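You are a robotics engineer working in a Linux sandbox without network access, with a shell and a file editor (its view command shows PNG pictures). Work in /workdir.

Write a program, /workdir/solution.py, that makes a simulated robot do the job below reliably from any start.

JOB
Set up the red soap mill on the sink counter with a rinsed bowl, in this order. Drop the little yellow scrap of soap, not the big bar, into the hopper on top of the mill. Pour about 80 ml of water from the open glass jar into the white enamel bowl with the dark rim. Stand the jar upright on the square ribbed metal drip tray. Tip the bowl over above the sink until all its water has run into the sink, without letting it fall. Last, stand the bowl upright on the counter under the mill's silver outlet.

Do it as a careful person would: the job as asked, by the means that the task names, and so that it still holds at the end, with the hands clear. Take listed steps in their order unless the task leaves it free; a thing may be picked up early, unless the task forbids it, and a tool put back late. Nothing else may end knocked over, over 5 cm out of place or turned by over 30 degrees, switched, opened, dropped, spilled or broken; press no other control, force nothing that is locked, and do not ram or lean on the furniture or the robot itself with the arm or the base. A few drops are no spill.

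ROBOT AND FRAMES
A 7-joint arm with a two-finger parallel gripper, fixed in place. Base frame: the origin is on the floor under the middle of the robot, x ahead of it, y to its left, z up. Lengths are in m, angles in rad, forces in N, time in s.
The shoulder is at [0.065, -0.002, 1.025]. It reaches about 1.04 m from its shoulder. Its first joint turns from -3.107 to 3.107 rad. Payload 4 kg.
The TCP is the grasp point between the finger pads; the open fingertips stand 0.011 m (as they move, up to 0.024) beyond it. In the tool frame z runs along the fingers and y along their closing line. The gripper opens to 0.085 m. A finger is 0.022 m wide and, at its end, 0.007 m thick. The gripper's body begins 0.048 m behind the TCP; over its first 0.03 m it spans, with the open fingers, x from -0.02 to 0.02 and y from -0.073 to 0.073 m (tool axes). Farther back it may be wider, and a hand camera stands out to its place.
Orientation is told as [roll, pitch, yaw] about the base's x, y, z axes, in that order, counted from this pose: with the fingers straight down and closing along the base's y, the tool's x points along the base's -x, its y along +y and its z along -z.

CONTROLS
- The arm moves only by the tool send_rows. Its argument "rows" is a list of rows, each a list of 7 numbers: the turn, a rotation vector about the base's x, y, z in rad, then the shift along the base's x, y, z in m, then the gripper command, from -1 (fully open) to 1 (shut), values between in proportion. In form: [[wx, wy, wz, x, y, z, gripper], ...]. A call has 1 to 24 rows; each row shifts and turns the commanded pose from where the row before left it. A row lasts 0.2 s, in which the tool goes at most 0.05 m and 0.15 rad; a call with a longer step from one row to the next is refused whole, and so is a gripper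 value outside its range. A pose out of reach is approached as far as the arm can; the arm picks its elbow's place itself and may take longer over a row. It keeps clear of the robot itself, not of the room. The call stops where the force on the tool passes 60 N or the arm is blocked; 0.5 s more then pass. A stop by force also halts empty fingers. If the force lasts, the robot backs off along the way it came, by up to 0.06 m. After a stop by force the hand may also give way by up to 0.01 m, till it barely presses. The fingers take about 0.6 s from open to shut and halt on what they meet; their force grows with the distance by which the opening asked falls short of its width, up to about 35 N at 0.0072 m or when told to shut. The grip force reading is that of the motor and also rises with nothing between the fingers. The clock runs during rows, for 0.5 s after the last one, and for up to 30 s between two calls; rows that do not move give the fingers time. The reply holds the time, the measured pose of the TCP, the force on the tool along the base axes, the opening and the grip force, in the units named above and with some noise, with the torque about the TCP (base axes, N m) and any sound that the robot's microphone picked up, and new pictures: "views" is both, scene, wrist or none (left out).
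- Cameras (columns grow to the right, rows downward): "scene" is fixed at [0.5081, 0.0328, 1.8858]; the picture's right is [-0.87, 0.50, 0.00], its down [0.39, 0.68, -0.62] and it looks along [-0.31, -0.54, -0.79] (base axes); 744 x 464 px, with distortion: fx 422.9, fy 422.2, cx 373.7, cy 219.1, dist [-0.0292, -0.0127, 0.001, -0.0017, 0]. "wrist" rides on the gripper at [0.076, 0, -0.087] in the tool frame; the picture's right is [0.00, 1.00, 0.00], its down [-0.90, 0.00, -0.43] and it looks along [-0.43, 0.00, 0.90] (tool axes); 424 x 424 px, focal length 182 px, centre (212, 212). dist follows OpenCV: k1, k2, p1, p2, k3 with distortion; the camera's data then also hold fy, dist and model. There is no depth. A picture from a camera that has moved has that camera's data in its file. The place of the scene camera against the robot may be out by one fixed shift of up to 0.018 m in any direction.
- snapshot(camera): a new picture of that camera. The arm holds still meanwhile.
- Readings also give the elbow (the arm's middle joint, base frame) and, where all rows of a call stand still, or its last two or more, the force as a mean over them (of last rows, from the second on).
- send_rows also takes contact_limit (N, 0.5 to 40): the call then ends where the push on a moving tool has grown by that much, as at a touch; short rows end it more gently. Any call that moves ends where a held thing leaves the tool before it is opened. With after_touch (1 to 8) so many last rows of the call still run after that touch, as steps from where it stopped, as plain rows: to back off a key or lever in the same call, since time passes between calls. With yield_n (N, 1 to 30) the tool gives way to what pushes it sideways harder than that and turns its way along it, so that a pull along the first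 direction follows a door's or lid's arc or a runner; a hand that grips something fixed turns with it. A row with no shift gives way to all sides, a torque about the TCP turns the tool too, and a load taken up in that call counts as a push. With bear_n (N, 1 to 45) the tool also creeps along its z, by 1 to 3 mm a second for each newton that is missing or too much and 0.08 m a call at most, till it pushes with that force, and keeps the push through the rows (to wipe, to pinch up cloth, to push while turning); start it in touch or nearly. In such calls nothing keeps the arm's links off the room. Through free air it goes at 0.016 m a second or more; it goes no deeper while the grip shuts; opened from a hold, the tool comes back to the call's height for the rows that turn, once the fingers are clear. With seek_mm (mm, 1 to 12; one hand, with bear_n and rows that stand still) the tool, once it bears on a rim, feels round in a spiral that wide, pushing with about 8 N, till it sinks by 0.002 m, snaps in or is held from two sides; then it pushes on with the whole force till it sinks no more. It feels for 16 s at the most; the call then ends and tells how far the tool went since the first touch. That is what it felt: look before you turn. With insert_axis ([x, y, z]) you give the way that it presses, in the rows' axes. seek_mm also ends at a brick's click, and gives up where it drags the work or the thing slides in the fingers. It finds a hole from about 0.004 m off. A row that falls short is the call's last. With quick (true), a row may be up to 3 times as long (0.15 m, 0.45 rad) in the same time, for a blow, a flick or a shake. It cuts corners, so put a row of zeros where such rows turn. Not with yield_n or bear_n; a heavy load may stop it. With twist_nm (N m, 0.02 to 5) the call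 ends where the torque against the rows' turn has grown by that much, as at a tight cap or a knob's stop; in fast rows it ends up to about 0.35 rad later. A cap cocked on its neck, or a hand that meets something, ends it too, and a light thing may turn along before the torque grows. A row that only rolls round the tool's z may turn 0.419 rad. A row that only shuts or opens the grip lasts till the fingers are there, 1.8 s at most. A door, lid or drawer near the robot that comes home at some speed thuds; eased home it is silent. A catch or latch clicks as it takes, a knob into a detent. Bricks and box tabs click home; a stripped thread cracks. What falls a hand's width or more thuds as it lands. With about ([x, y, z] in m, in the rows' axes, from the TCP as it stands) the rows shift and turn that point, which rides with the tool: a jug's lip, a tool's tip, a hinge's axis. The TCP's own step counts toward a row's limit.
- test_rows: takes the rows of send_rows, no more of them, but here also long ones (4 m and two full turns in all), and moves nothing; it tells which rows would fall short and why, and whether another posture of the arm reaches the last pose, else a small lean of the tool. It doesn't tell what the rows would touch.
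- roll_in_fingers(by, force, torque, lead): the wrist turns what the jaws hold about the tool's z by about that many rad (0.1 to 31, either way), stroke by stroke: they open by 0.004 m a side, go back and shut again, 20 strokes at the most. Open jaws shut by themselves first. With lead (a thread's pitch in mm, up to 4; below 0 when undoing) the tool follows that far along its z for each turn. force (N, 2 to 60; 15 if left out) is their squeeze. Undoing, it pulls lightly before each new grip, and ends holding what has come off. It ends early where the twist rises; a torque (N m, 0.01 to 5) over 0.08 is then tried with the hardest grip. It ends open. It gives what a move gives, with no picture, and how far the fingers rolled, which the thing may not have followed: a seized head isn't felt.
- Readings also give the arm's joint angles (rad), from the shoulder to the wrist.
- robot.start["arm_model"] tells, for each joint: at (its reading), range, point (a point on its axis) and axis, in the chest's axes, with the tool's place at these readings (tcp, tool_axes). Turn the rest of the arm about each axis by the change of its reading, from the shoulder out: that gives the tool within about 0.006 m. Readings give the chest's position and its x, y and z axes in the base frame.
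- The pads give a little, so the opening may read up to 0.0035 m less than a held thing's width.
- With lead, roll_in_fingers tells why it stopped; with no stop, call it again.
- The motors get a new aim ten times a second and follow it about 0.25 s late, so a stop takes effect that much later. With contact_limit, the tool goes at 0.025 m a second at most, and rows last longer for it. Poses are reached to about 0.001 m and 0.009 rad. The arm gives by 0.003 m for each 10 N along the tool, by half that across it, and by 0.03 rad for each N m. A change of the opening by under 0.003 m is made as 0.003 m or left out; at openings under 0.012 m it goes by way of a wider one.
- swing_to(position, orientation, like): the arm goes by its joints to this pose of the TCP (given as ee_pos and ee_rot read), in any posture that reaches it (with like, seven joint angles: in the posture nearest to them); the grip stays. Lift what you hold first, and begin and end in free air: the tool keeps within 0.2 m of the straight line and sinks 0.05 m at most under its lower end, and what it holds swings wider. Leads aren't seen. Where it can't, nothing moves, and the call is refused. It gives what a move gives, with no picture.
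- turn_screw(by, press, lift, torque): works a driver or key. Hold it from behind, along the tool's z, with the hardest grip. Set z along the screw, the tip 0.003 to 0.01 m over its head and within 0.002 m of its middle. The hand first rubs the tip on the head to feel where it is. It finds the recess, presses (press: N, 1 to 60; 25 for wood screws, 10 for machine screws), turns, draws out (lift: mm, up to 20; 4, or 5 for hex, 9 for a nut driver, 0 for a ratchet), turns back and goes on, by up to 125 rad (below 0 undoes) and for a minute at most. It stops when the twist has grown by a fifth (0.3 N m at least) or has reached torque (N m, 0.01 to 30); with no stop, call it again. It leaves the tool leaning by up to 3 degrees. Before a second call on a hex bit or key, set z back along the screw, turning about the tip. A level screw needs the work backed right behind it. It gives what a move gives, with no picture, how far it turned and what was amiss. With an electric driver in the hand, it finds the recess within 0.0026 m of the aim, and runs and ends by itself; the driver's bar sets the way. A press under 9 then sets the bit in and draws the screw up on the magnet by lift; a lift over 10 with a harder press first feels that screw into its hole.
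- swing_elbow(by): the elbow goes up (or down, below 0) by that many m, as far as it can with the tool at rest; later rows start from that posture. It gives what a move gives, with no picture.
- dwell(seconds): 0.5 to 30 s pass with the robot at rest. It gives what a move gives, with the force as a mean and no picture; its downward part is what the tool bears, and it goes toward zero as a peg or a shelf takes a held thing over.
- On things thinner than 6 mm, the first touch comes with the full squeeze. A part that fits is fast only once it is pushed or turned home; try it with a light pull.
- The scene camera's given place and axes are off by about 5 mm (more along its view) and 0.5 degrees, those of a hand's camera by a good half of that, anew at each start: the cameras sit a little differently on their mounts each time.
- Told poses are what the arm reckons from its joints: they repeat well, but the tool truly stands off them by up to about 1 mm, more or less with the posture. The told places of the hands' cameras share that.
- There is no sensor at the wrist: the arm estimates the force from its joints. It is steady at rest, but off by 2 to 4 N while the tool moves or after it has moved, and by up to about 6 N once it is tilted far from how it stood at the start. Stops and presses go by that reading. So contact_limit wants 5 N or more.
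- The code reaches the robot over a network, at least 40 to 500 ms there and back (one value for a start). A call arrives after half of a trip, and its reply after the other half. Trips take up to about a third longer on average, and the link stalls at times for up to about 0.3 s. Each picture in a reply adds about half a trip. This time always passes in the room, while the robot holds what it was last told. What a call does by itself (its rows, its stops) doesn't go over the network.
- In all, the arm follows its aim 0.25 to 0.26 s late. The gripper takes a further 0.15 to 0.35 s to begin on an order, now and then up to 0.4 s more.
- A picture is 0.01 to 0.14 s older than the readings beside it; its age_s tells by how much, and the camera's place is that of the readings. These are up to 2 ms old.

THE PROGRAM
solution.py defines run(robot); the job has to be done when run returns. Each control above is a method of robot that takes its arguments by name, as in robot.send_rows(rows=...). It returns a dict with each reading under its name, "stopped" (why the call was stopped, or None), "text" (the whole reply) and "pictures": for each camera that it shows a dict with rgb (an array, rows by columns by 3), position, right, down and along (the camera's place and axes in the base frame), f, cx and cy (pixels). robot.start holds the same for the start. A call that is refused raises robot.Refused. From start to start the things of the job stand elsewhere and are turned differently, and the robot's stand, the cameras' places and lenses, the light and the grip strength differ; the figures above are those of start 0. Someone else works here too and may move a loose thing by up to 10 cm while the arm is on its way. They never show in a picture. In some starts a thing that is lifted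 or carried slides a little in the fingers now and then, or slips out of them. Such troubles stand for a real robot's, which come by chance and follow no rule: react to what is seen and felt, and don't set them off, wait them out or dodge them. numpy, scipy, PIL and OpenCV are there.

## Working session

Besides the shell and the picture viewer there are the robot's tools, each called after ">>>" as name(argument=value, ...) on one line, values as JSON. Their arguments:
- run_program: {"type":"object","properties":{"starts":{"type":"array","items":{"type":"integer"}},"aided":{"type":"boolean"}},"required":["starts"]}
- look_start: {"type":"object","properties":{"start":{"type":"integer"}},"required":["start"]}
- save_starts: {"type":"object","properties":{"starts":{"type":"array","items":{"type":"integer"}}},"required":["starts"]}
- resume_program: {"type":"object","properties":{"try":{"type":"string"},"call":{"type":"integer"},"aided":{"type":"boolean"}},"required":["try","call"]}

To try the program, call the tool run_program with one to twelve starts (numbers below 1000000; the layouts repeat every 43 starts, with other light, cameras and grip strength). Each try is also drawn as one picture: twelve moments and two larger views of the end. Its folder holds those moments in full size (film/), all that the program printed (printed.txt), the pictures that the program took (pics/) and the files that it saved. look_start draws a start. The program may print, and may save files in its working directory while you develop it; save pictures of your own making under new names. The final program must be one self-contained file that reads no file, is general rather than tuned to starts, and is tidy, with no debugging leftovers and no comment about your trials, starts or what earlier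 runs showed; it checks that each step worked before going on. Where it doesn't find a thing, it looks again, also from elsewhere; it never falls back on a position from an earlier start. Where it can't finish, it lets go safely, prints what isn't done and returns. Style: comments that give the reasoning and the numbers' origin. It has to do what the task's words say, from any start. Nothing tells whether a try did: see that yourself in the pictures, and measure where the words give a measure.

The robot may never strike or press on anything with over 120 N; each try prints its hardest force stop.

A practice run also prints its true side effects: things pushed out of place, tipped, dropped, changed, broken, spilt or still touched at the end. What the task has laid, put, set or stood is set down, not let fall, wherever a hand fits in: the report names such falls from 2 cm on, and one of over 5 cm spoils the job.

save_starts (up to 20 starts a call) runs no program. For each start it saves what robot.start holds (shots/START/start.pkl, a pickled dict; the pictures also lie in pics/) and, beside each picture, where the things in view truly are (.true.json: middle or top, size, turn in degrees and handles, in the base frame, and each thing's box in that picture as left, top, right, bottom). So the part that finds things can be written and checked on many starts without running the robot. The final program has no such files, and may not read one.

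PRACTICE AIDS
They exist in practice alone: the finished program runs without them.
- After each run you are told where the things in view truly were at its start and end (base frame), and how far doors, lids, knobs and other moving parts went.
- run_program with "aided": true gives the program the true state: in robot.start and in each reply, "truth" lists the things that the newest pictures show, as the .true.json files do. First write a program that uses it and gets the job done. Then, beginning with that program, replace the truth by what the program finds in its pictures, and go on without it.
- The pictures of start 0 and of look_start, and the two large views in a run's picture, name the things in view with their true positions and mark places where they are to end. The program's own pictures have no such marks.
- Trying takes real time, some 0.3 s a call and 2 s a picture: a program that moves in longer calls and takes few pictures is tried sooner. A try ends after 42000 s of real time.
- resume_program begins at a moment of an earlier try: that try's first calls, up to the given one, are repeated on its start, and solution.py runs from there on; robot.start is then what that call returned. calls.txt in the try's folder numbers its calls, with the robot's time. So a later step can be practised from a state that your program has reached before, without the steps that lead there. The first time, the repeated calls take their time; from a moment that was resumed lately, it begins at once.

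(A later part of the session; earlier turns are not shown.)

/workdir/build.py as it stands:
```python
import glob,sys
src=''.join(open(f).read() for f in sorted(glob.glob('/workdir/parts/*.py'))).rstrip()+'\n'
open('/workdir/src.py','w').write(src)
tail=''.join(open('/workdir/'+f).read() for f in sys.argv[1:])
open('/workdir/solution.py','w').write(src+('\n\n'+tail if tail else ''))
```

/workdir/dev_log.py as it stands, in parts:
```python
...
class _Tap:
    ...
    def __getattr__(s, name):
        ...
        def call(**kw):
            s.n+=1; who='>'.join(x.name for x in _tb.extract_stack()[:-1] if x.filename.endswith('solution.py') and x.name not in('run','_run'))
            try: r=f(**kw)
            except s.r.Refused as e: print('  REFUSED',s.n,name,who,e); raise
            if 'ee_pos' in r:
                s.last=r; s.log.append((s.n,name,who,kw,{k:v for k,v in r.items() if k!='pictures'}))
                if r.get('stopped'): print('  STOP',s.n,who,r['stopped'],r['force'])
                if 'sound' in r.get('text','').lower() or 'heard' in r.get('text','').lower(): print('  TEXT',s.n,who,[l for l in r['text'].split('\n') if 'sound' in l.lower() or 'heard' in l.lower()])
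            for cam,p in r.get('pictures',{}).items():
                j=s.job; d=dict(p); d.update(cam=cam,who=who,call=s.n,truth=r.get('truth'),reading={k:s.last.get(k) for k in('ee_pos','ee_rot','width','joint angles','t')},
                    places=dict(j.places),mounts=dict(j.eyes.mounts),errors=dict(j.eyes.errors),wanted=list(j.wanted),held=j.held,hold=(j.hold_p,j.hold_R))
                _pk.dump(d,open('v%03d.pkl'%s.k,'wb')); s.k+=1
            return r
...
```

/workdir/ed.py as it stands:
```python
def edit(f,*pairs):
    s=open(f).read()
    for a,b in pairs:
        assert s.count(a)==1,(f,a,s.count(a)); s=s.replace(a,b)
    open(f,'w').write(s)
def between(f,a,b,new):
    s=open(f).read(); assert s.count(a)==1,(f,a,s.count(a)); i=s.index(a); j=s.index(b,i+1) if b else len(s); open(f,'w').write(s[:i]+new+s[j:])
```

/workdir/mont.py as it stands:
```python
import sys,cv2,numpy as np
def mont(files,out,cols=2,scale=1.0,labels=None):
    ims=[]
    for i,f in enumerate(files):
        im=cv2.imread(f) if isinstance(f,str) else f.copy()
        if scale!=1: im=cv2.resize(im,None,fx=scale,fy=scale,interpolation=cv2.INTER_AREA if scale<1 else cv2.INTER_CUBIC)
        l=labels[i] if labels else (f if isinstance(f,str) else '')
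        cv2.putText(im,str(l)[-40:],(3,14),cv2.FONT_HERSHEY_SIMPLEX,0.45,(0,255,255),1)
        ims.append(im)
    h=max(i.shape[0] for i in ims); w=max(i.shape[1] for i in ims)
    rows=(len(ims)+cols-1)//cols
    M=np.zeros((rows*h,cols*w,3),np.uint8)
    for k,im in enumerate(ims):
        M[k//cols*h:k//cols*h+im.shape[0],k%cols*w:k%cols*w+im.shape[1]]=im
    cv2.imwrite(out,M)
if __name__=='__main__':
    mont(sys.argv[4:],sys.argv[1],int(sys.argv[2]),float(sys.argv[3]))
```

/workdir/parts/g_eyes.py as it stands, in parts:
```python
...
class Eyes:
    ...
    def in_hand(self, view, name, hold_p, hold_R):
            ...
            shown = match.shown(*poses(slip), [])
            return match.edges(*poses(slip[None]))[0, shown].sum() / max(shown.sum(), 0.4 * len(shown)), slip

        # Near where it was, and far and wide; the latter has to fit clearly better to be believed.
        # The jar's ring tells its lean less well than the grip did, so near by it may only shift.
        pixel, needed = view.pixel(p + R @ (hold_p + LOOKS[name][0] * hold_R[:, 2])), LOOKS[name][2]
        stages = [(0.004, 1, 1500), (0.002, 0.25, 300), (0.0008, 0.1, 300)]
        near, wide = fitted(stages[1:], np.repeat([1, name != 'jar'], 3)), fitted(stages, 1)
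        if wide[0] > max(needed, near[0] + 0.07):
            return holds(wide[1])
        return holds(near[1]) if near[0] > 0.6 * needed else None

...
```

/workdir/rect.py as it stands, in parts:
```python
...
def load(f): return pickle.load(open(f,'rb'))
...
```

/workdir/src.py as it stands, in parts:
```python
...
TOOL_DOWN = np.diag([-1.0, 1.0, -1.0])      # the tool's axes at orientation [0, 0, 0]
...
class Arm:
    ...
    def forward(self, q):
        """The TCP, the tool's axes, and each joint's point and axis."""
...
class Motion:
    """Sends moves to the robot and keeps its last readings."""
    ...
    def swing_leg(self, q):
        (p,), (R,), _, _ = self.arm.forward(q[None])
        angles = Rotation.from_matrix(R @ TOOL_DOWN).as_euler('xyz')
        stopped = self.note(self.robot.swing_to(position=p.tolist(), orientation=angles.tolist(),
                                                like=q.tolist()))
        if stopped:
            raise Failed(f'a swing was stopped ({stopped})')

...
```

```bash
cd /workdir && export OMP_NUM_THREADS=1 OPENBLAS_NUM_THREADS=1 && python3 - <<'E'
from ed import *
edit('parts/g_eyes.py',("near[0] + 0.07","near[0] + 0.13"))
E
sed -n 34,48p runs/019_start130/calls.txt | cut -c1-330; grep -c REFUSED runs/01[2-9]*/printed.txt | grep -v ":0"; cat > t130.py <<'E'
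from tsee import *
np.set_printoptions(precision=2,suppress=True,linewidth=200)
d='runs/019_start130'; L=pickle.load(open(d+'/log.pkl','rb'))
for l in L:
    if 30<=l[0]<=48: print(l[0],l[1],np.array(l[4]['joint angles']),np.array(l[4]['ee_pos']))
E
python3 t130.py
```

```text
34 65.3 s snapshot
35 69.8 s swing_to
36 80.4 s swing_to
37 82.9 s swing_to
38 87.2 s swing_to
39 87.4 s snapshot
40 87.9 s snapshot
41 88.2 s snapshot
42 91.2 s send_rows
43 93.2 s send_rows
44 94.5 s send_rows
45 94.8 s snapshot
46 105.0 s send_rows
47 108.0 s swing_to
48 110.0 s swing_to
runs/012_start17/printed.txt:2
runs/015_start106/printed.txt:1
runs/016_start119/printed.txt:1
runs/016_start122/printed.txt:1
runs/019_start130/printed.txt:8
30 send_rows [-0.82  0.74  0.6   1.57  1.9  -1.35 -0.96] [ 0.47 -0.41  0.94]
32 send_rows [-0.82  0.74  0.6   1.57  1.9  -1.35 -0.96] [ 0.47 -0.41  0.94]
33 send_rows [-0.9   0.66  0.67  1.51  1.98 -1.5  -1.  ] [ 0.41 -0.43  1.  ]
35 swing_to [-0.89  0.61  0.52  1.45  1.69 -0.75 -1.08] [ 0.45 -0.63  1.07]
44 swing_to [-0.79  0.59  0.39  1.29  1.43 -0.2  -1.09] [ 0.51 -0.69  1.2 ]
45 swing_to [-0.69  0.58  0.26  1.15  1.18  0.33 -1.1 ] [ 0.52 -0.68  1.27]
46 swing_to [-0.47  0.55  0.02  0.85  0.6   1.41 -1.08] [ 0.53 -0.44  1.2 ]
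```

```bash
cd /workdir && export OMP_NUM_THREADS=1 OPENBLAS_NUM_THREADS=1 && python3 - <<'E'
from ed import *
edit('dev_log.py',("print('  REFUSED',s.n,name,who,e); raise","print('  REFUSED',s.n,name,who[-30:],e,np.round(s.last['joint angles'],2),np.round(kw.get('like',0),2)); raise"))
E
cat dev_resume.py | head -20; cat > dev_sw.py <<'E'
import pickle
def run(robot):
    st=dict(robot.start); st.update({k:v for k,v in pickle.load(open('/workdir/runs/019_start130/start.pkl','rb')).items() if k not in st}) if 'arm_model' not in st else None
    class R: start=st; swing_to=robot.swing_to; Refused=robot.Refused
    m=Motion(R); q0=m.q.copy(); end=np.array([-0.47,0.55,0.02,0.85,0.6,1.41,-1.08])
    for q6 in (-0.3,-0.15,-0.08,-0.04,0,0.04,0.08,0.15,0.33,0.6):
        q=q0+(end-q0)*(q6-q0[5])/(end[5]-q0[5])
        try: m.swing_leg(q); print(q6,'ok',np.round(m.q-q,2)); m.swing_leg(q0)
        except robot.Refused as e: print(q6,e,np.round(m.q-q0,2))
E
python3 build.py dev_sw.py
```

```text
# ---- development only: rebuild the job's state from a logged try, for resume_program
def resumed(robot,d,idx):
    d='/workdir/runs/'+d; st=_pk.load(open(d+'/start.pkl','rb')); v=_pk.load(open(d+'/v%03d.pkl'%idx,'rb'))
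    robot.start={**st,**v['reading'],**{k:x for k,x in robot.start.items() if k!='pictures'}}
    job=Job(robot); job.places.update(v['places']); job.held=v['held']; job.hold_p,job.hold_R=v['hold']; job.least_width=0.001
    if job.held: job.motion.grip=float(np.clip(1-2*(HELD_WIDTH[job.held]-0.01)/OPEN,-1,1))
    job.wanted=v.get('wanted',['bowl','jar','tray','pusher']); job.eyes.first_looks=[0,0,0]; job.eyes.errors.update(v.get('errors',{n:0.003 for n in THINGS}))
    if 'mounts' in v: job.eyes.mounts.update(v['mounts'])
    else:
        W=[(st['pictures']['wrist'],st)]+[(x,x['reading']) for x in (_pk.load(open(d+'/v%03d.pkl'%k,'rb')) for k in (0,1))]
        job.eyes.mounts['wrist']=mount_from([(View(p,[]),SHAPES['pads'],np.array(r['ee_pos']),Rotation.from_euler('xyz',r['ee_rot']).as_matrix()@TOOL_DOWN) for p,r in W],(0.0025,0.003),(6,3,1.5))
    return job
```

>>> resume_program(try="019_start130", call=35)

```text
start 130: the program ran to its end; ended at 82 s after 12 calls; force stops 0; side effects: soap end is still touched; picture: runs/020_start130/film.png
truly, at the start (base frame, m): soap end middle [0.429, -0.427, 0.916], turned 17.0 degrees; soap mill hopper top [0.53, -0.45, 1.086], turned -90.0 degrees; glass jar middle [0.546, -0.29, 0.996], turned 133.0 degrees; enamel bowl middle [0.534, -0.092, 0.94], turned 1.0 degrees; drip tray top [0.76, -0.255, 0.911], turned -180.0 degrees; sink bowl middle [0.696, 0.27, 0.752], turned -90.0 degrees; mill catch spot top [0.53, -0.362, 0.91], turned -180.0 degrees; tap spout middle [0.852, 0.27, 1.182], turned to 0.0 degrees (shut 0.0, open 60.0)
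truly, at the end (base frame, m): soap end middle [0.465, -0.644, 1.055], turned -15.0 degrees; soap mill hopper top [0.53, -0.45, 1.086], turned -90.0 degrees; glass jar middle [0.546, -0.29, 0.996], turned 133.0 degrees; enamel bowl middle [0.534, -0.092, 0.94], turned 1.0 degrees; drip tray top [0.76, -0.255, 0.911], turned -180.0 degrees; sink bowl middle [0.696, 0.27, 0.752], turned -90.0 degrees; mill catch spot top [0.53, -0.362, 0.91], turned -180.0 degrees; soap mill crank middle [0.53, -0.467, 1.045], turned to -0.0 degrees (shut 0.0, open 360.0); dosing cup middle [0.58, -0.735, 0.948], turned -90.0 degrees; soap mill pusher middle [0.67, -0.42, 0.951], turned -90.0 degrees; dryer tank middle [0.518, -0.995, 1.067], turned -90.0 degrees; clay dish middle [0.54, -1.03, 1.159], turned 180.0 degrees; conditioner dispenser plunger middle [0.835, -0.46, 1.178], slid to -0.0 (shut 0.0, open 0.022)
truly, parts that move: tap spout turns from 0 (shut) to 60 (open) degrees: 0 at the start, 0 to 0 on the way, 0 at the end; soap mill crank turns from 0 (shut) to 360 (open) degrees: -0 at the start, -0 to -0 on the way, -0 at the end; iron water filter tap turns from 0 (shut) to 90 (open) degrees: 0 at the start, 0 to 0 on the way, 0 at the end; conditioner dispenser plunger slides from 0 (shut) to 22 (open) mm: -0 at the start, -0 to -0 on the way, -0 at the end; top wash counter drawer slides from 0 (shut) to 475 (open) mm: 0 at the start, 0 to 0 on the way, 0 at the end; second wash counter drawer slides from 0 (shut) to 475 (open) mm: 0 at the start, 0 to 0 on the way, 0 at the end
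-0.3 ok [ 0.01  0.    0.01 -0.01  0.03  0.   -0.04]
-0.15 ok [ 0.03  0.01  0.05  0.    0.01 -0.02 -0.03]
-0.08 it found no way there; nothing moved [-0.01 -0.   -0.02  0.    0.01  0.01  0.  ]
-0.04 it found no way there; nothing moved [-0.01 -0.   -0.02  0.    0.01  0.01  0.  ]
0 it found no way there; nothing moved [-0.01 -0.   -0.02  0.    0.01  0.01  0.  ]
0.04 it found no way there; nothing moved [-0.01 -0.   -0.02  0.    0.01  0.01  0.  ]
0.08 it found no way there; nothing moved [-0.01 -0.   -0.02  0.    0.01  0.01  0.  ]
0.15 it found no way there; nothing moved [-0.01 -0.   -0.02  0.    0.01  0.01  0.  ]
0.33 it found no way there; nothing moved [-0.01 -0.   -0.02  0.    0.01  0.01  0.  ]
0.6 it found no way there; nothing moved [-0.01 -0.   -0.02  0.    0.01  0.01  0.  ]
```

```bash
cd /workdir && python3 - <<'E'
s=open('dev_sw.py').read(); s=s[:s.index('    for q6 in')]+'''    at=lambda q6:q0+(end-q0)*(q6-q0[5])/(end[5]-q0[5])
    for a,b in ((-0.4,-0.08),(-0.4,0.33),(-0.4,0),(-0.2,-0.08),(-0.2,0),(-0.2,0.08),(-0.2,0.15),(-0.2,0.33),(-0.2,0.8),(-0.2,1.4)):
        try:
            if m.q[5]>0: m.swing_leg(at(0.2)); m.swing_leg(at(-0.2))
            m.swing_leg(at(a))
        except robot.Refused as e: print('to',a,'from',np.round(m.q[5],2),'refused'); continue
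        try: m.swing_leg(at(b)); print(a,b,'ok',np.round(m.q-at(b),2))
        except robot.Refused as e: print(a,b,'refused')
    for q6 in (-0.75,-0.15,-0.08,0.33):
        p,R,_,_=m.arm.forward(at(q6)[None]); print(q6,p.round(3),R[0,:,2].round(2),Rotation.from_matrix(R[0]@TOOL_DOWN).as_euler('xyz').round(3))
'''
open('dev_sw.py','w').write(s)
E
python3 build.py dev_sw.py
```

```text
(no output)
```

>>> resume_program(try="019_start130", call=35)

```text
start 130: the program ran to its end; ended at 109 s after 28 calls; force stops 0; side effects: soap end is still touched; picture: runs/021_start130/film.png
truly, at the start (base frame, m): soap end middle [0.429, -0.427, 0.916], turned 17.0 degrees; soap mill hopper top [0.53, -0.45, 1.086], turned -90.0 degrees; glass jar middle [0.546, -0.29, 0.996], turned 133.0 degrees; enamel bowl middle [0.534, -0.092, 0.94], turned 1.0 degrees; drip tray top [0.76, -0.255, 0.911], turned -180.0 degrees; sink bowl middle [0.696, 0.27, 0.752], turned -90.0 degrees; mill catch spot top [0.53, -0.362, 0.91], turned -180.0 degrees; tap spout middle [0.852, 0.27, 1.182], turned to 0.0 degrees (shut 0.0, open 60.0)
truly, at the end (base frame, m): soap end middle [0.521, -0.713, 1.186], turned -34.0 degrees; soap mill hopper top [0.53, -0.45, 1.086], turned -90.0 degrees; glass jar middle [0.546, -0.29, 0.996], turned 133.0 degrees; enamel bowl middle [0.534, -0.092, 0.94], turned 1.0 degrees; drip tray top [0.76, -0.255, 0.911], turned -180.0 degrees; sink bowl middle [0.696, 0.27, 0.752], turned -90.0 degrees; dosing cup middle [0.58, -0.735, 0.948], turned -90.0 degrees; soap mill crank middle [0.53, -0.467, 1.045], turned to -0.0 degrees (shut 0.0, open 360.0); dryer token middle [0.524, -1.001, 1.155], turned 70.0 degrees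; dryer token middle [0.557, -1.001, 1.155], turned 20.0 degrees; dryer token middle [0.507, -1.03, 1.155], turned 180.0 degrees; clay dish middle [0.54, -1.03, 1.159], turned 180.0 degrees; dryer token middle [0.573, -1.03, 1.155], turned -30.0 degrees; dryer token middle [0.523, -1.059, 1.155], turned -130.0 degrees; dryer token middle [0.556, -1.059, 1.155], turned -80.0 degrees; conditioner dispenser plunger middle [0.835, -0.46, 1.178], slid to -0.0 (shut 0.0, open 0.022)
truly, parts that move: tap spout turns from 0 (shut) to 60 (open) degrees: 0 at the start, 0 to 0 on the way, 0 at the end; soap mill crank turns from 0 (shut) to 360 (open) degrees: -0 at the start, -0 to -0 on the way, -0 at the end; top wash counter drawer slides from 0 (shut) to 475 (open) mm: 0 at the start, 0 to 0 on the way, 0 at the end; conditioner dispenser plunger slides from 0 (shut) to 22 (open) mm: -0 at the start, -0 to -0 on the way, -0 at the end
-0.4 -0.08 ok [ 0.01  0.    0.01 -0.    0.06 -0.01 -0.06]
-0.4 0.33 refused
-0.4 0 ok [ 0.03  0.    0.04  0.    0.02 -0.02 -0.04]
-0.2 -0.08 ok [-0.01 -0.   -0.02 -0.   -0.02  0.    0.03]
-0.2 0 ok [-0.02 -0.   -0.05 -0.01  0.01  0.03  0.01]
-0.2 0.08 ok [ 0.01  0.    0.   -0.    0.02  0.01 -0.02]
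-0.2 0.15 ok [ 0.01  0.    0.01 -0.   -0.01 -0.   -0.  ]
-0.2 0.33 ok [ 0.02  0.    0.03  0.01 -0.01 -0.01 -0.  ]
-0.2 0.8 refused
-0.2 1.4 refused
-0.75 [[ 0.454 -0.632  1.073]] [ 0.67 -0.49 -0.55] [ 0.642  0.811 -2.969]
-0.15 [[ 0.515 -0.697  1.209]] [ 0.52 -0.81 -0.26] [ 1.048  1.021 -3.028]
-0.08 [[ 0.517 -0.698  1.221]] [ 0.49 -0.84 -0.24] [ 1.065  1.052 -3.059]
0.33 [[ 0.521 -0.684  1.264]] [ 0.3  -0.93 -0.22] [0.884 1.221 2.799]
```

```bash
cd /workdir && ls && wc -l parts/*.py
```

```text
__pycache__
build.py
cal.py
calib.py
dev_aided.py
dev_drag.py
dev_exp.py
dev_log.py
dev_resume.py
dev_sw.py
dev_truth.py
ed.py
fing.py
fing2.py
fing3.py
fitshape.py
hop.py
jcrop.py
jfeat.py
kin0.py
lay.py
lib.py
look.py
mock.py
mont.py
parts
parts_bak_016
pics
plot_lay.py
pv.py
rect.py
ringcal.pkl
rows.pkl
runs
shots
show_truth.py
solution.py
src.py
start0
t114.py
t123.py
t130.py
t144.py
t28.py
t40.py
tb.py
tb1.py
tb2.py
th.py
th1.py
th2.py
tmask.py
tmount.py
tmp.py
tplan.py
trep.py
treplay.py
troom.py
ts1.py
ts2.py
tsearch.py
tsee.py
tshow.py
tsoap.pkl
tsoap.py
tsoap2.py
tsoap3.py
tst.py
tst2.py
tst3.py
tst4.py
tst5.py
ttray.pkl
ttray.py
tw10.py
tw5.py
tw6.py
tw7.py
tw8.py
tw9.py
twat0.py
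twat1.py
twat2.py
twat3.py
twat4.py
v
wat.pkl
wat.py
watc.pkl
wcrop.py
wet.py
  122 parts/a_head.py
  261 parts/b_model.py
  231 parts/c_plan.py
  332 parts/d_steps.py
  314 parts/e_see.py
   98 parts/f_motion.py
  173 parts/g_eyes.py
  411 parts/h_job.py
 1942 total
```

```bash
cd /workdir && cat parts/h_job.py
```

```text
# ---------------------------------------------------------------------------------- the job

THINGS = ('bowl', 'jar', 'tray', 'pusher', 'soap')
POUR_ML = 80
ML_PER_M = 2790     # of level: the jar is 59.6 mm wide inside
BRINK = POUR_TILTS[4]   # the water is still well short of the lip
MOVED = 0.005       # a thing found this far from where a plan had it calls for a new plan


def pouring_tilt(level):
    """The tilt at which the pour's 1.6 s pause leaves the water at this level, to about 1.5 mm.
    The jar lies nearly level then, so each degree counts for 4 mm."""
    return min(np.radians(88 + (0.041 - level) / 0.00395), POUR_TILTS[-1])


class Job:
    """The steps. Each can be begun again after a failure, whatever the hand then holds."""

    def __init__(self, robot):
        self.start, self.motion = robot.start, Motion(robot)
        self.arm = self.motion.arm
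        self.eyes = Eyes(robot, self.motion)
        self.places = self.eyes.places
        self.wanted = list(THINGS)      # what stands on the counter and has to be kept track of
        self.held = self.hold_p = self.hold_R = self.least_width = None
        self.first_level = self.level = self.aim = None     # of the water in the jar

    # ------------------------------------------------------------------------------ looking

    def look(self, cameras=('wrist', 'scene')):
        """Look from where the arm stands. Tells whether anything has moved or gone."""
        before, balls = dict(self.places), np.zeros((0, 4))
        if self.held:
            (p,), (R,) = self.here().load_pose()
            balls = np.c_[p + LOAD_BALLS[self.held][:, :3] @ R.T, LOAD_BALLS[self.held][:, 3]]
        self.eyes.look(cameras, [name for name in self.wanted if name != self.held], balls)
        return any(name not in self.places or name not in before
                   or norm(self.places[name][:2] - before[name][:2]) > MOVED
                   for name in {*before, *self.places})

    def missing(self):
        return [name for name in self.wanted if name not in self.places and name != self.held]

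    def survey(self, least=0):
        """Look over the counter from one place after another till everything is found."""
        earlier = []
        for x, y in [(0.5, 0.2), (0.7, 0.2), (0.62, 0.1), (0.4, 0.25), (0.65, 0.3), (0.8, 0.12),
                     (0.55, 0.15), (0.45, 0.1)]:
            if len(earlier) >= least and not self.missing():
                return
            earlier.append(self.look_down_at(to_world(self.places['room'], [x, y, COUNTER_Z + 0.03]), earlier))
            self.look()
        if self.missing() == ['pusher']:    # only something to keep clear of
            self.wanted.remove('pusher')
        if self.missing():
            raise Failed("I can't find the " + ' or the '.join(self.missing()))

    def check_hold(self):
        """See that the load is still in the fingers, and how it lies there now. Tells whether it
        has slid."""
        if self.motion.width < self.least_width:
            name, self.held = self.held, None
            raise Failed(f'the {name} is not in the fingers')
        hold = self.eyes.in_hand(self.eyes.view('wrist'), self.held, self.hold_p, self.hold_R)
        if hold is None:    # the opening tells that it is there, though the camera can't make it out
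            return False
        seen_at = LOOKS[self.held][0]
        slid = (norm(hold[0] - self.hold_p + seen_at * (hold[1] - self.hold_R)[:, 2]) > 0.004
                or norm(turn_between(self.hold_R, hold[1])) > 0.07)
        self.hold_p, self.hold_R = hold
        return slid

    def look_down_at(self, target, earlier):
        """Take the wrist camera to where it sees target, and return that place."""
        places = dict(self.places)
        if 'jar' in self.missing():
            places['unseen'] = places['room']
        ways = lookouts(self.arm, places, target, earlier)
        return self.swing(ways, Space(self.arm, places, self.motion.width), 0.25).camera[0]

    def shift_view(self, height, angle=0.0):
        """Up, and round about the vertical, for another view. The hand stays if that isn't clear."""
        space = Space(self.arm, self.places, self.motion.width, load=self.held)
        try:
            way = self.here().straight(space, self.motion.p[None] + height * UP, yawed([angle]) @ self.motion.R)
        except Failed:
            return
        self.motion.go(way.p, way.R)

    # ------------------------------------------------------------------------------ handling

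    def here(self):
        """The present state as a way to plan on from."""
        return Ways.one(q=self.motion.q, p=self.motion.p, R=self.motion.R, hold_p=self.hold_p,
                        hold_R=self.hold_R).begin_route()

    def swing(self, ways, space, haste=0.1):
        """Go to the start of the best of these ways that can be got to, and return that way.
        haste: the cost of swinging a joint by one radian."""
        ways.cost = ways.cost + haste * np.abs(ways.first_q - self.motion.q).max(1)
        ways = ways.best(5, each=np.round(ways.first_q / 0.3))
        for i in range(len(ways)):
            if self.motion.swing(space, ways.first_q[i], (self.hold_p, self.hold_R)):
                return ways[[i]]
        raise Failed('there is no clear way for the arm')

    def with_room(self, plan):
        """Plan's ways; if it finds none, the jar or the bowl is first moved aside."""
        self.survey()
        try:
            return plan(self.arm, self.places)
        except Failed:
            other, spot, moving = clearing(self.arm, self.places, plan,
                                           [n for n in ('jar', 'bowl') if n in self.places])
        self.take(other, moving)
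        self.set_down(lambda here: spot_stands(here, self.arm, self.places, other, spot))
        return plan(self.arm, self.places)

    def approach(self, p, R):
        """In to a grip by short steps, with a look after each. Tells whether the fingers got there
        with all things still in place; if not, they have been drawn back."""
        start = self.motion.p
        for goal in np.linspace(start, p, int(norm(p - start) / 0.03) + 2)[1:]:
            stopped = self.motion.glide(goal, R, contact_limit=12)
            if self.look(['wrist']) or (stopped and norm(self.motion.p - p) > 0.004):
                self.motion.go(start, R, speed=0.08)
                self.look()
                return False
        return True

    def reach(self, name, plan):
        """Bring the fingers to a thing by the best of plan's ways. Returns that way, and the poses
        of its way out."""
        for _ in range(4):
            ways, planned = self.with_room(plan), self.places[name]
            self.motion.open_to(ways.opening[0])
            way = self.swing(ways, Space(self.arm, self.places, ways.opening[0]))
            if not self.look():
                # The close look is the better one: move the route along with the thing.
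                ps = to_world(self.places[name], to_local(planned, way.pick_p[0]))
                Rs = yawed(self.places[name][2] - planned[2]) @ way.pick_R[0]
                self.motion.follow(ps[:1], Rs[:1])
                if self.approach(ps[1], Rs[1]):
                    return way, ps[2:], Rs[2:]
        raise Failed(f"the fingers don't get to the {name}")

    def take(self, name, plan):
        """Have this thing in hand, by one of plan's grips."""
        if self.held == name:
            return
        way, ps, Rs = self.reach(name, plan)
        self.motion.open_to(way.size[0] - 0.01)     # 7 mm short gives the full squeeze
        self.held, self.hold_p, self.hold_R = name, way.hold_p[0], way.hold_R[0]
        self.least_width = max(way.size[0] - 0.007, 0.0018)     # the pads give by up to 3.5 mm
        del self.places[name]
        self.motion.follow(ps, Rs, speed=0.08)
        self.check_hold()

    def drag_soap(self):
        """The rubber pads hold the scrap better than the counter does: a few newtons are enough."""
        _, ps, Rs = self.reach('soap', soap_drags)
        if self.motion.glide(ps[0] - 0.007 * UP, Rs[0], speed=0.008, contact_limit=6):
            self.motion.go(vec(*ps[1, :2], self.motion.p[2] - 0.0015), Rs[1], speed=0.04)
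            self.motion.follow(ps[2:], Rs[2:], speed=0.08)
        else:
            self.motion.go(stand_off(ps[0], Rs[0]), Rs[0], speed=0.08)
        del self.places['soap']
        self.look()

    def carry(self, plan):
        """Carry the load along the best of plan's ways, and again if things have moved meanwhile."""
        for _ in range(4):
            way, ps, Rs = plan(self.here())
            self.motion.follow(ps, Rs)
            slid = self.check_hold()
            if not self.look() and not slid:
                way.hold_p, way.hold_R = self.hold_p[None], self.hold_R[None]
                return way
            self.look_for_missing()
        raise Failed("things don't stay in place")

    def look_for_missing(self):
        """With a load in hand: from higher up, where the arm hides less."""
        for _ in range(2):
            if self.missing():
                self.shift_view(0.09)
                self.look()
        if self.missing():
            raise Failed('I have lost sight of the ' + self.missing()[0])

    def set_down(self, plan):
        """Stand the load where plan says, let go, draw back, and see that it stands there."""
        def to_above(here):
            way = plan(here).best(1)
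            return way, way.route_p[0, :-2], way.route_R[0, :-2]

        way, name = self.carry(to_above), self.held
        (p,), (R,) = way.tool_for(way.spot, yawed(way.facing))
        if self.motion.glide(p + 0.006 * UP, R, speed=0.03, contact_limit=8) is None:
            self.motion.glide(p - 0.001 * UP, R, speed=0.008, contact_limit=6)
        if self.motion.p[2] > p[2] + 0.008:
            self.motion.go(p + LIFT * UP, R)
            raise Failed(f'the {name} met something on the way down')
        self.motion.open_to(RELEASE_WIDTH[name])
        self.held = None
        self.eyes.note(name, vec(*way.spot[0, :2], way.facing[0] * (name == 'soap')), 0.005)
        self.motion.go(stand_off(self.motion.p, R), R, speed=0.08)
        self.look()
        self.survey()

    def put_aside(self):
        spot = next(free_spots(self.arm, self.places, self.held, 1, self.motion.p), None)
        if spot is None:
            raise Failed(f'there is no free spot for the {self.held}')
        self.set_down(lambda here: spot_stands(here, self.arm, self.places, self.held, spot))

    def back_off(self):
        """Open, and draw back along the fingers if anything may be near them."""
        motion = self.motion
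        shut = motion.width < OPEN - 0.005
        motion.open_to(OPEN if motion.width > 0.04 else 0.045)
        if shut and motion.p[2] < HOPPER_Z or Space(self.arm, self.places).judge(motion.q[None])[2] > 0.5:
            motion.glide(stand_off(motion.p, motion.R), motion.R, contact_limit=12)

    def recover(self):
        """After a failure: put down what is held, get clear, and look again."""
        if 'room' not in self.places:
            return
        if self.held and self.motion.width < self.least_width:
            self.held = None
        if self.held:
            self.check_hold()
            self.put_aside()
        else:
            self.back_off()
            self.look()
            self.survey()

    def let_go(self):
        """On giving up: leave the load on a free spot, or else lower it till it rests."""
        try:
            if self.held:
                self.put_aside()
        except Failed:
            if self.held:
                self.motion.glide(vec(*self.motion.p[:2], COUNTER_Z), self.motion.R, contact_limit=6)
                self.held = None
                self.back_off()

    # ------------------------------------------------------------------------------ the steps

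    def find_things(self):
        if not self.eyes.first_looks:
            self.eyes.calibrate_wrist(self.start['pictures']['wrist'])
            self.eyes.find_room(self.start['pictures'])
        # With nothing known of the room the hand only goes up a little and turns on the spot.
        for height, angle in ((0.05, 0), (0.1, 0), (0, 0.7), (0, -1.4), (0, -0.7)):
            if 'room' not in self.places:
                self.shift_view(height * (self.motion.p[2] < 1.25), angle)
                self.eyes.find_room({camera: self.eyes.snapshot(camera) for camera in ('wrist', 'scene')})
        if 'room' not in self.places:
            raise Failed("I can't find the mill")
        self.survey(least=2)

    def drop_soap(self):
        try:
            self.take('soap', soap_grips)
        except Cramped:
            self.drag_soap()
            self.take('soap', soap_grips)
        for _ in range(4):
            ways = soap_drops(self.here(), self.arm, self.places, self.motion.width)
            away = self.arm.apart(ways.first_q, self.motion.q)
            ways.cost = ways.cost + np.minimum(8 * away, 1)
            if away[np.argmin(ways.cost)] < 0.04:
                break
            self.swing(ways, Space(self.arm, self.places, self.motion.width, load='soap'))
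            self.check_hold()
            self.look()
        else:
            raise Failed("the scrap doesn't stay put in the fingers")
        way = ways.best(1)
        self.motion.follow(way.route_p[0], way.route_R[0], contact_limit=10)
        self.motion.open_to(self.motion.width + 0.02)
        self.held = None
        self.motion.go(way.route_p[0, 0], way.route_R[0, 0])
        if not self.eyes.soap_in_hopper():
            self.look_down_at(vec(*self.places['mill'][:2], HOPPER_Z), [])
            if not self.eyes.soap_in_hopper():
                raise Failed("the scrap isn't in the hopper")
        self.wanted.remove('soap')

    def pour(self):
        def to_bowl(here):
            ways = pours(here, self.arm, self.places, 72).best(10)
            ways.index = np.arange(len(ways))
            way = ways[tray_stands(ways, self.arm, self.places, 100).best(1).index]
            return way, way.route_p[0], way.route_R[0]

        self.take('jar', jar_ways)
        way = None
        for _ in range(6):
            way = way or self.carry(to_bowl)
            if self.first_level is None:
                self.first_level = self.level = self.measure_level(way, 0.045, 0.092)
                if self.level is None:
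                    raise Failed("I can't see the water in the jar")
                self.aim = self.level - POUR_ML / ML_PER_M
            # A top-up of less than 12 ml would only be a trickle, and no surer than the pour.
            poured = (self.first_level - self.level) * ML_PER_M
            if poured > POUR_ML - 12:
                print(f'Poured about {poured:.0f} ml.')
                return
            if not self.pour_once(way):
                way = None
        raise Failed("the water doesn't run as it should")

    def measure_level(self, way, low, high):
        self.motion.wait(1)     # for the water to settle
        level = self.eyes.water_level(self.eyes.view('wrist'), way.hold_p[0], way.hold_R[0], low, high)
        if level is None:
            self.shift_view(0.04)     # before another background
            level = self.eyes.water_level(self.eyes.view('wrist'), way.hold_p[0], way.hold_R[0], low, high)
        return level

    def pour_once(self, way):
        """One brisk pour; a slow trickle would run down the outside of the glass. Tells whether
        the bowl and the jar were where they should be."""
        def poses(tilts):
            return map(np.concatenate, zip(*(pour_pose(way, self.places['bowl'], t) for t in tilts)))

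        ps, Rs = poses(POUR_TILTS[POUR_TILTS <= BRINK])
        self.motion.follow(ps[:1], Rs[:1])
        try:
            self.motion.go(ps, Rs)
            if self.check_hold() | self.look():     # a last look just before the water runs
                return False
            # Over, a pause, and back, all in one call, so that the network has no say in the amount.
            self.level = self.aim
            stopped = self.motion.through(*poses(
                BRINK + (pouring_tilt(self.aim) - BRINK) * np.r_[eased(8), np.ones(8), 1 - eased(8)]))
        finally:
            self.motion.go(ps[::-1], Rs[::-1])
        slid = self.check_hold()
        if slid:
            way.hold_p, way.hold_R = self.hold_p[None], self.hold_R[None]
        # A level that shows nowhere above the aim has sunk behind the label's near side.
        self.level = self.measure_level(way, self.aim - 0.012, self.first_level + 0.003) or self.aim
        if not stopped:
            self.aim -= (self.level - self.aim) / 2
        return not slid and not stopped

    def stand_jar(self):
        self.take('jar', lambda arm, places: tray_stands(
            varied(jar_grips(arm, places, MOVING_GRIPS), 30), arm, places, 200))
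        self.set_down(lambda here: tray_stands(here, self.arm, self.places, 150))
        if np.abs(to_local(self.places['tray'], foot(self.places['jar']))[:2]).max() > 0.042:
            raise Failed("the jar isn't wholly on the tray")

    def tip_bowl(self):
        def to_sink(here):
            ways = tips(here, self.arm, self.places, 100).best(15)
            ways.index = np.arange(len(ways))
            way = ways[outlet_stands(ways, self.arm, self.places, 120).best(1).index]
            return way, way.route_p[0], way.route_R[0]

        self.take('bowl', bowl_ways)
        way = self.carry(to_sink)
        ps, Rs = map(np.concatenate, zip(*(tip_pose(way, self.places['room'], t) for t in TIP_TILTS)))
        self.motion.follow(ps[:1], Rs[:1])
        try:
            self.motion.go(ps, Rs, spin=0.4)
            self.motion.wait(3)
            # The wall lies level at a tilt of 73 degrees; well past that, no water stays.
            self.check_hold()
            if self.here().load_pose()[1][0, 2, 2] > np.cos(np.radians(100)):
                raise Failed("the bowl didn't tip over")
        finally:
            self.motion.go(ps[::-1], Rs[::-1])
        self.check_hold()

    def stand_bowl(self):
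        self.take('bowl', lambda arm, places: outlet_stands(
            varied(bowl_grips(arm, places), 50), arm, places, 200))
        self.set_down(lambda here: outlet_stands(here, self.arm, self.places, 24))
        if norm(foot(self.places['bowl']) - outlet_spot(self.places)) > 0.015:
            raise Failed("the bowl isn't under the outlet")


def run(robot):
    job = Job(robot)
    steps = [('finding the things', job.find_things),
             ('the soap scrap into the hopper', job.drop_soap),
             ('80 ml into the bowl', job.pour),
             ('the jar onto the tray', job.stand_jar),
             ('the bowl emptied over the sink', job.tip_bowl),
             ('the bowl under the outlet', job.stand_bowl)]
    for number, (title, step) in enumerate(steps):
        for attempt in range(5):
            try:
                if attempt:
                    job.recover()
                step()
                break
            except Failed as why:
                print(f'{title}: {why}')
        else:
            job.let_go()
            print('Not done:', '; '.join(title for title, _ in steps[number:]))
            return
    print('All steps are done.')
```

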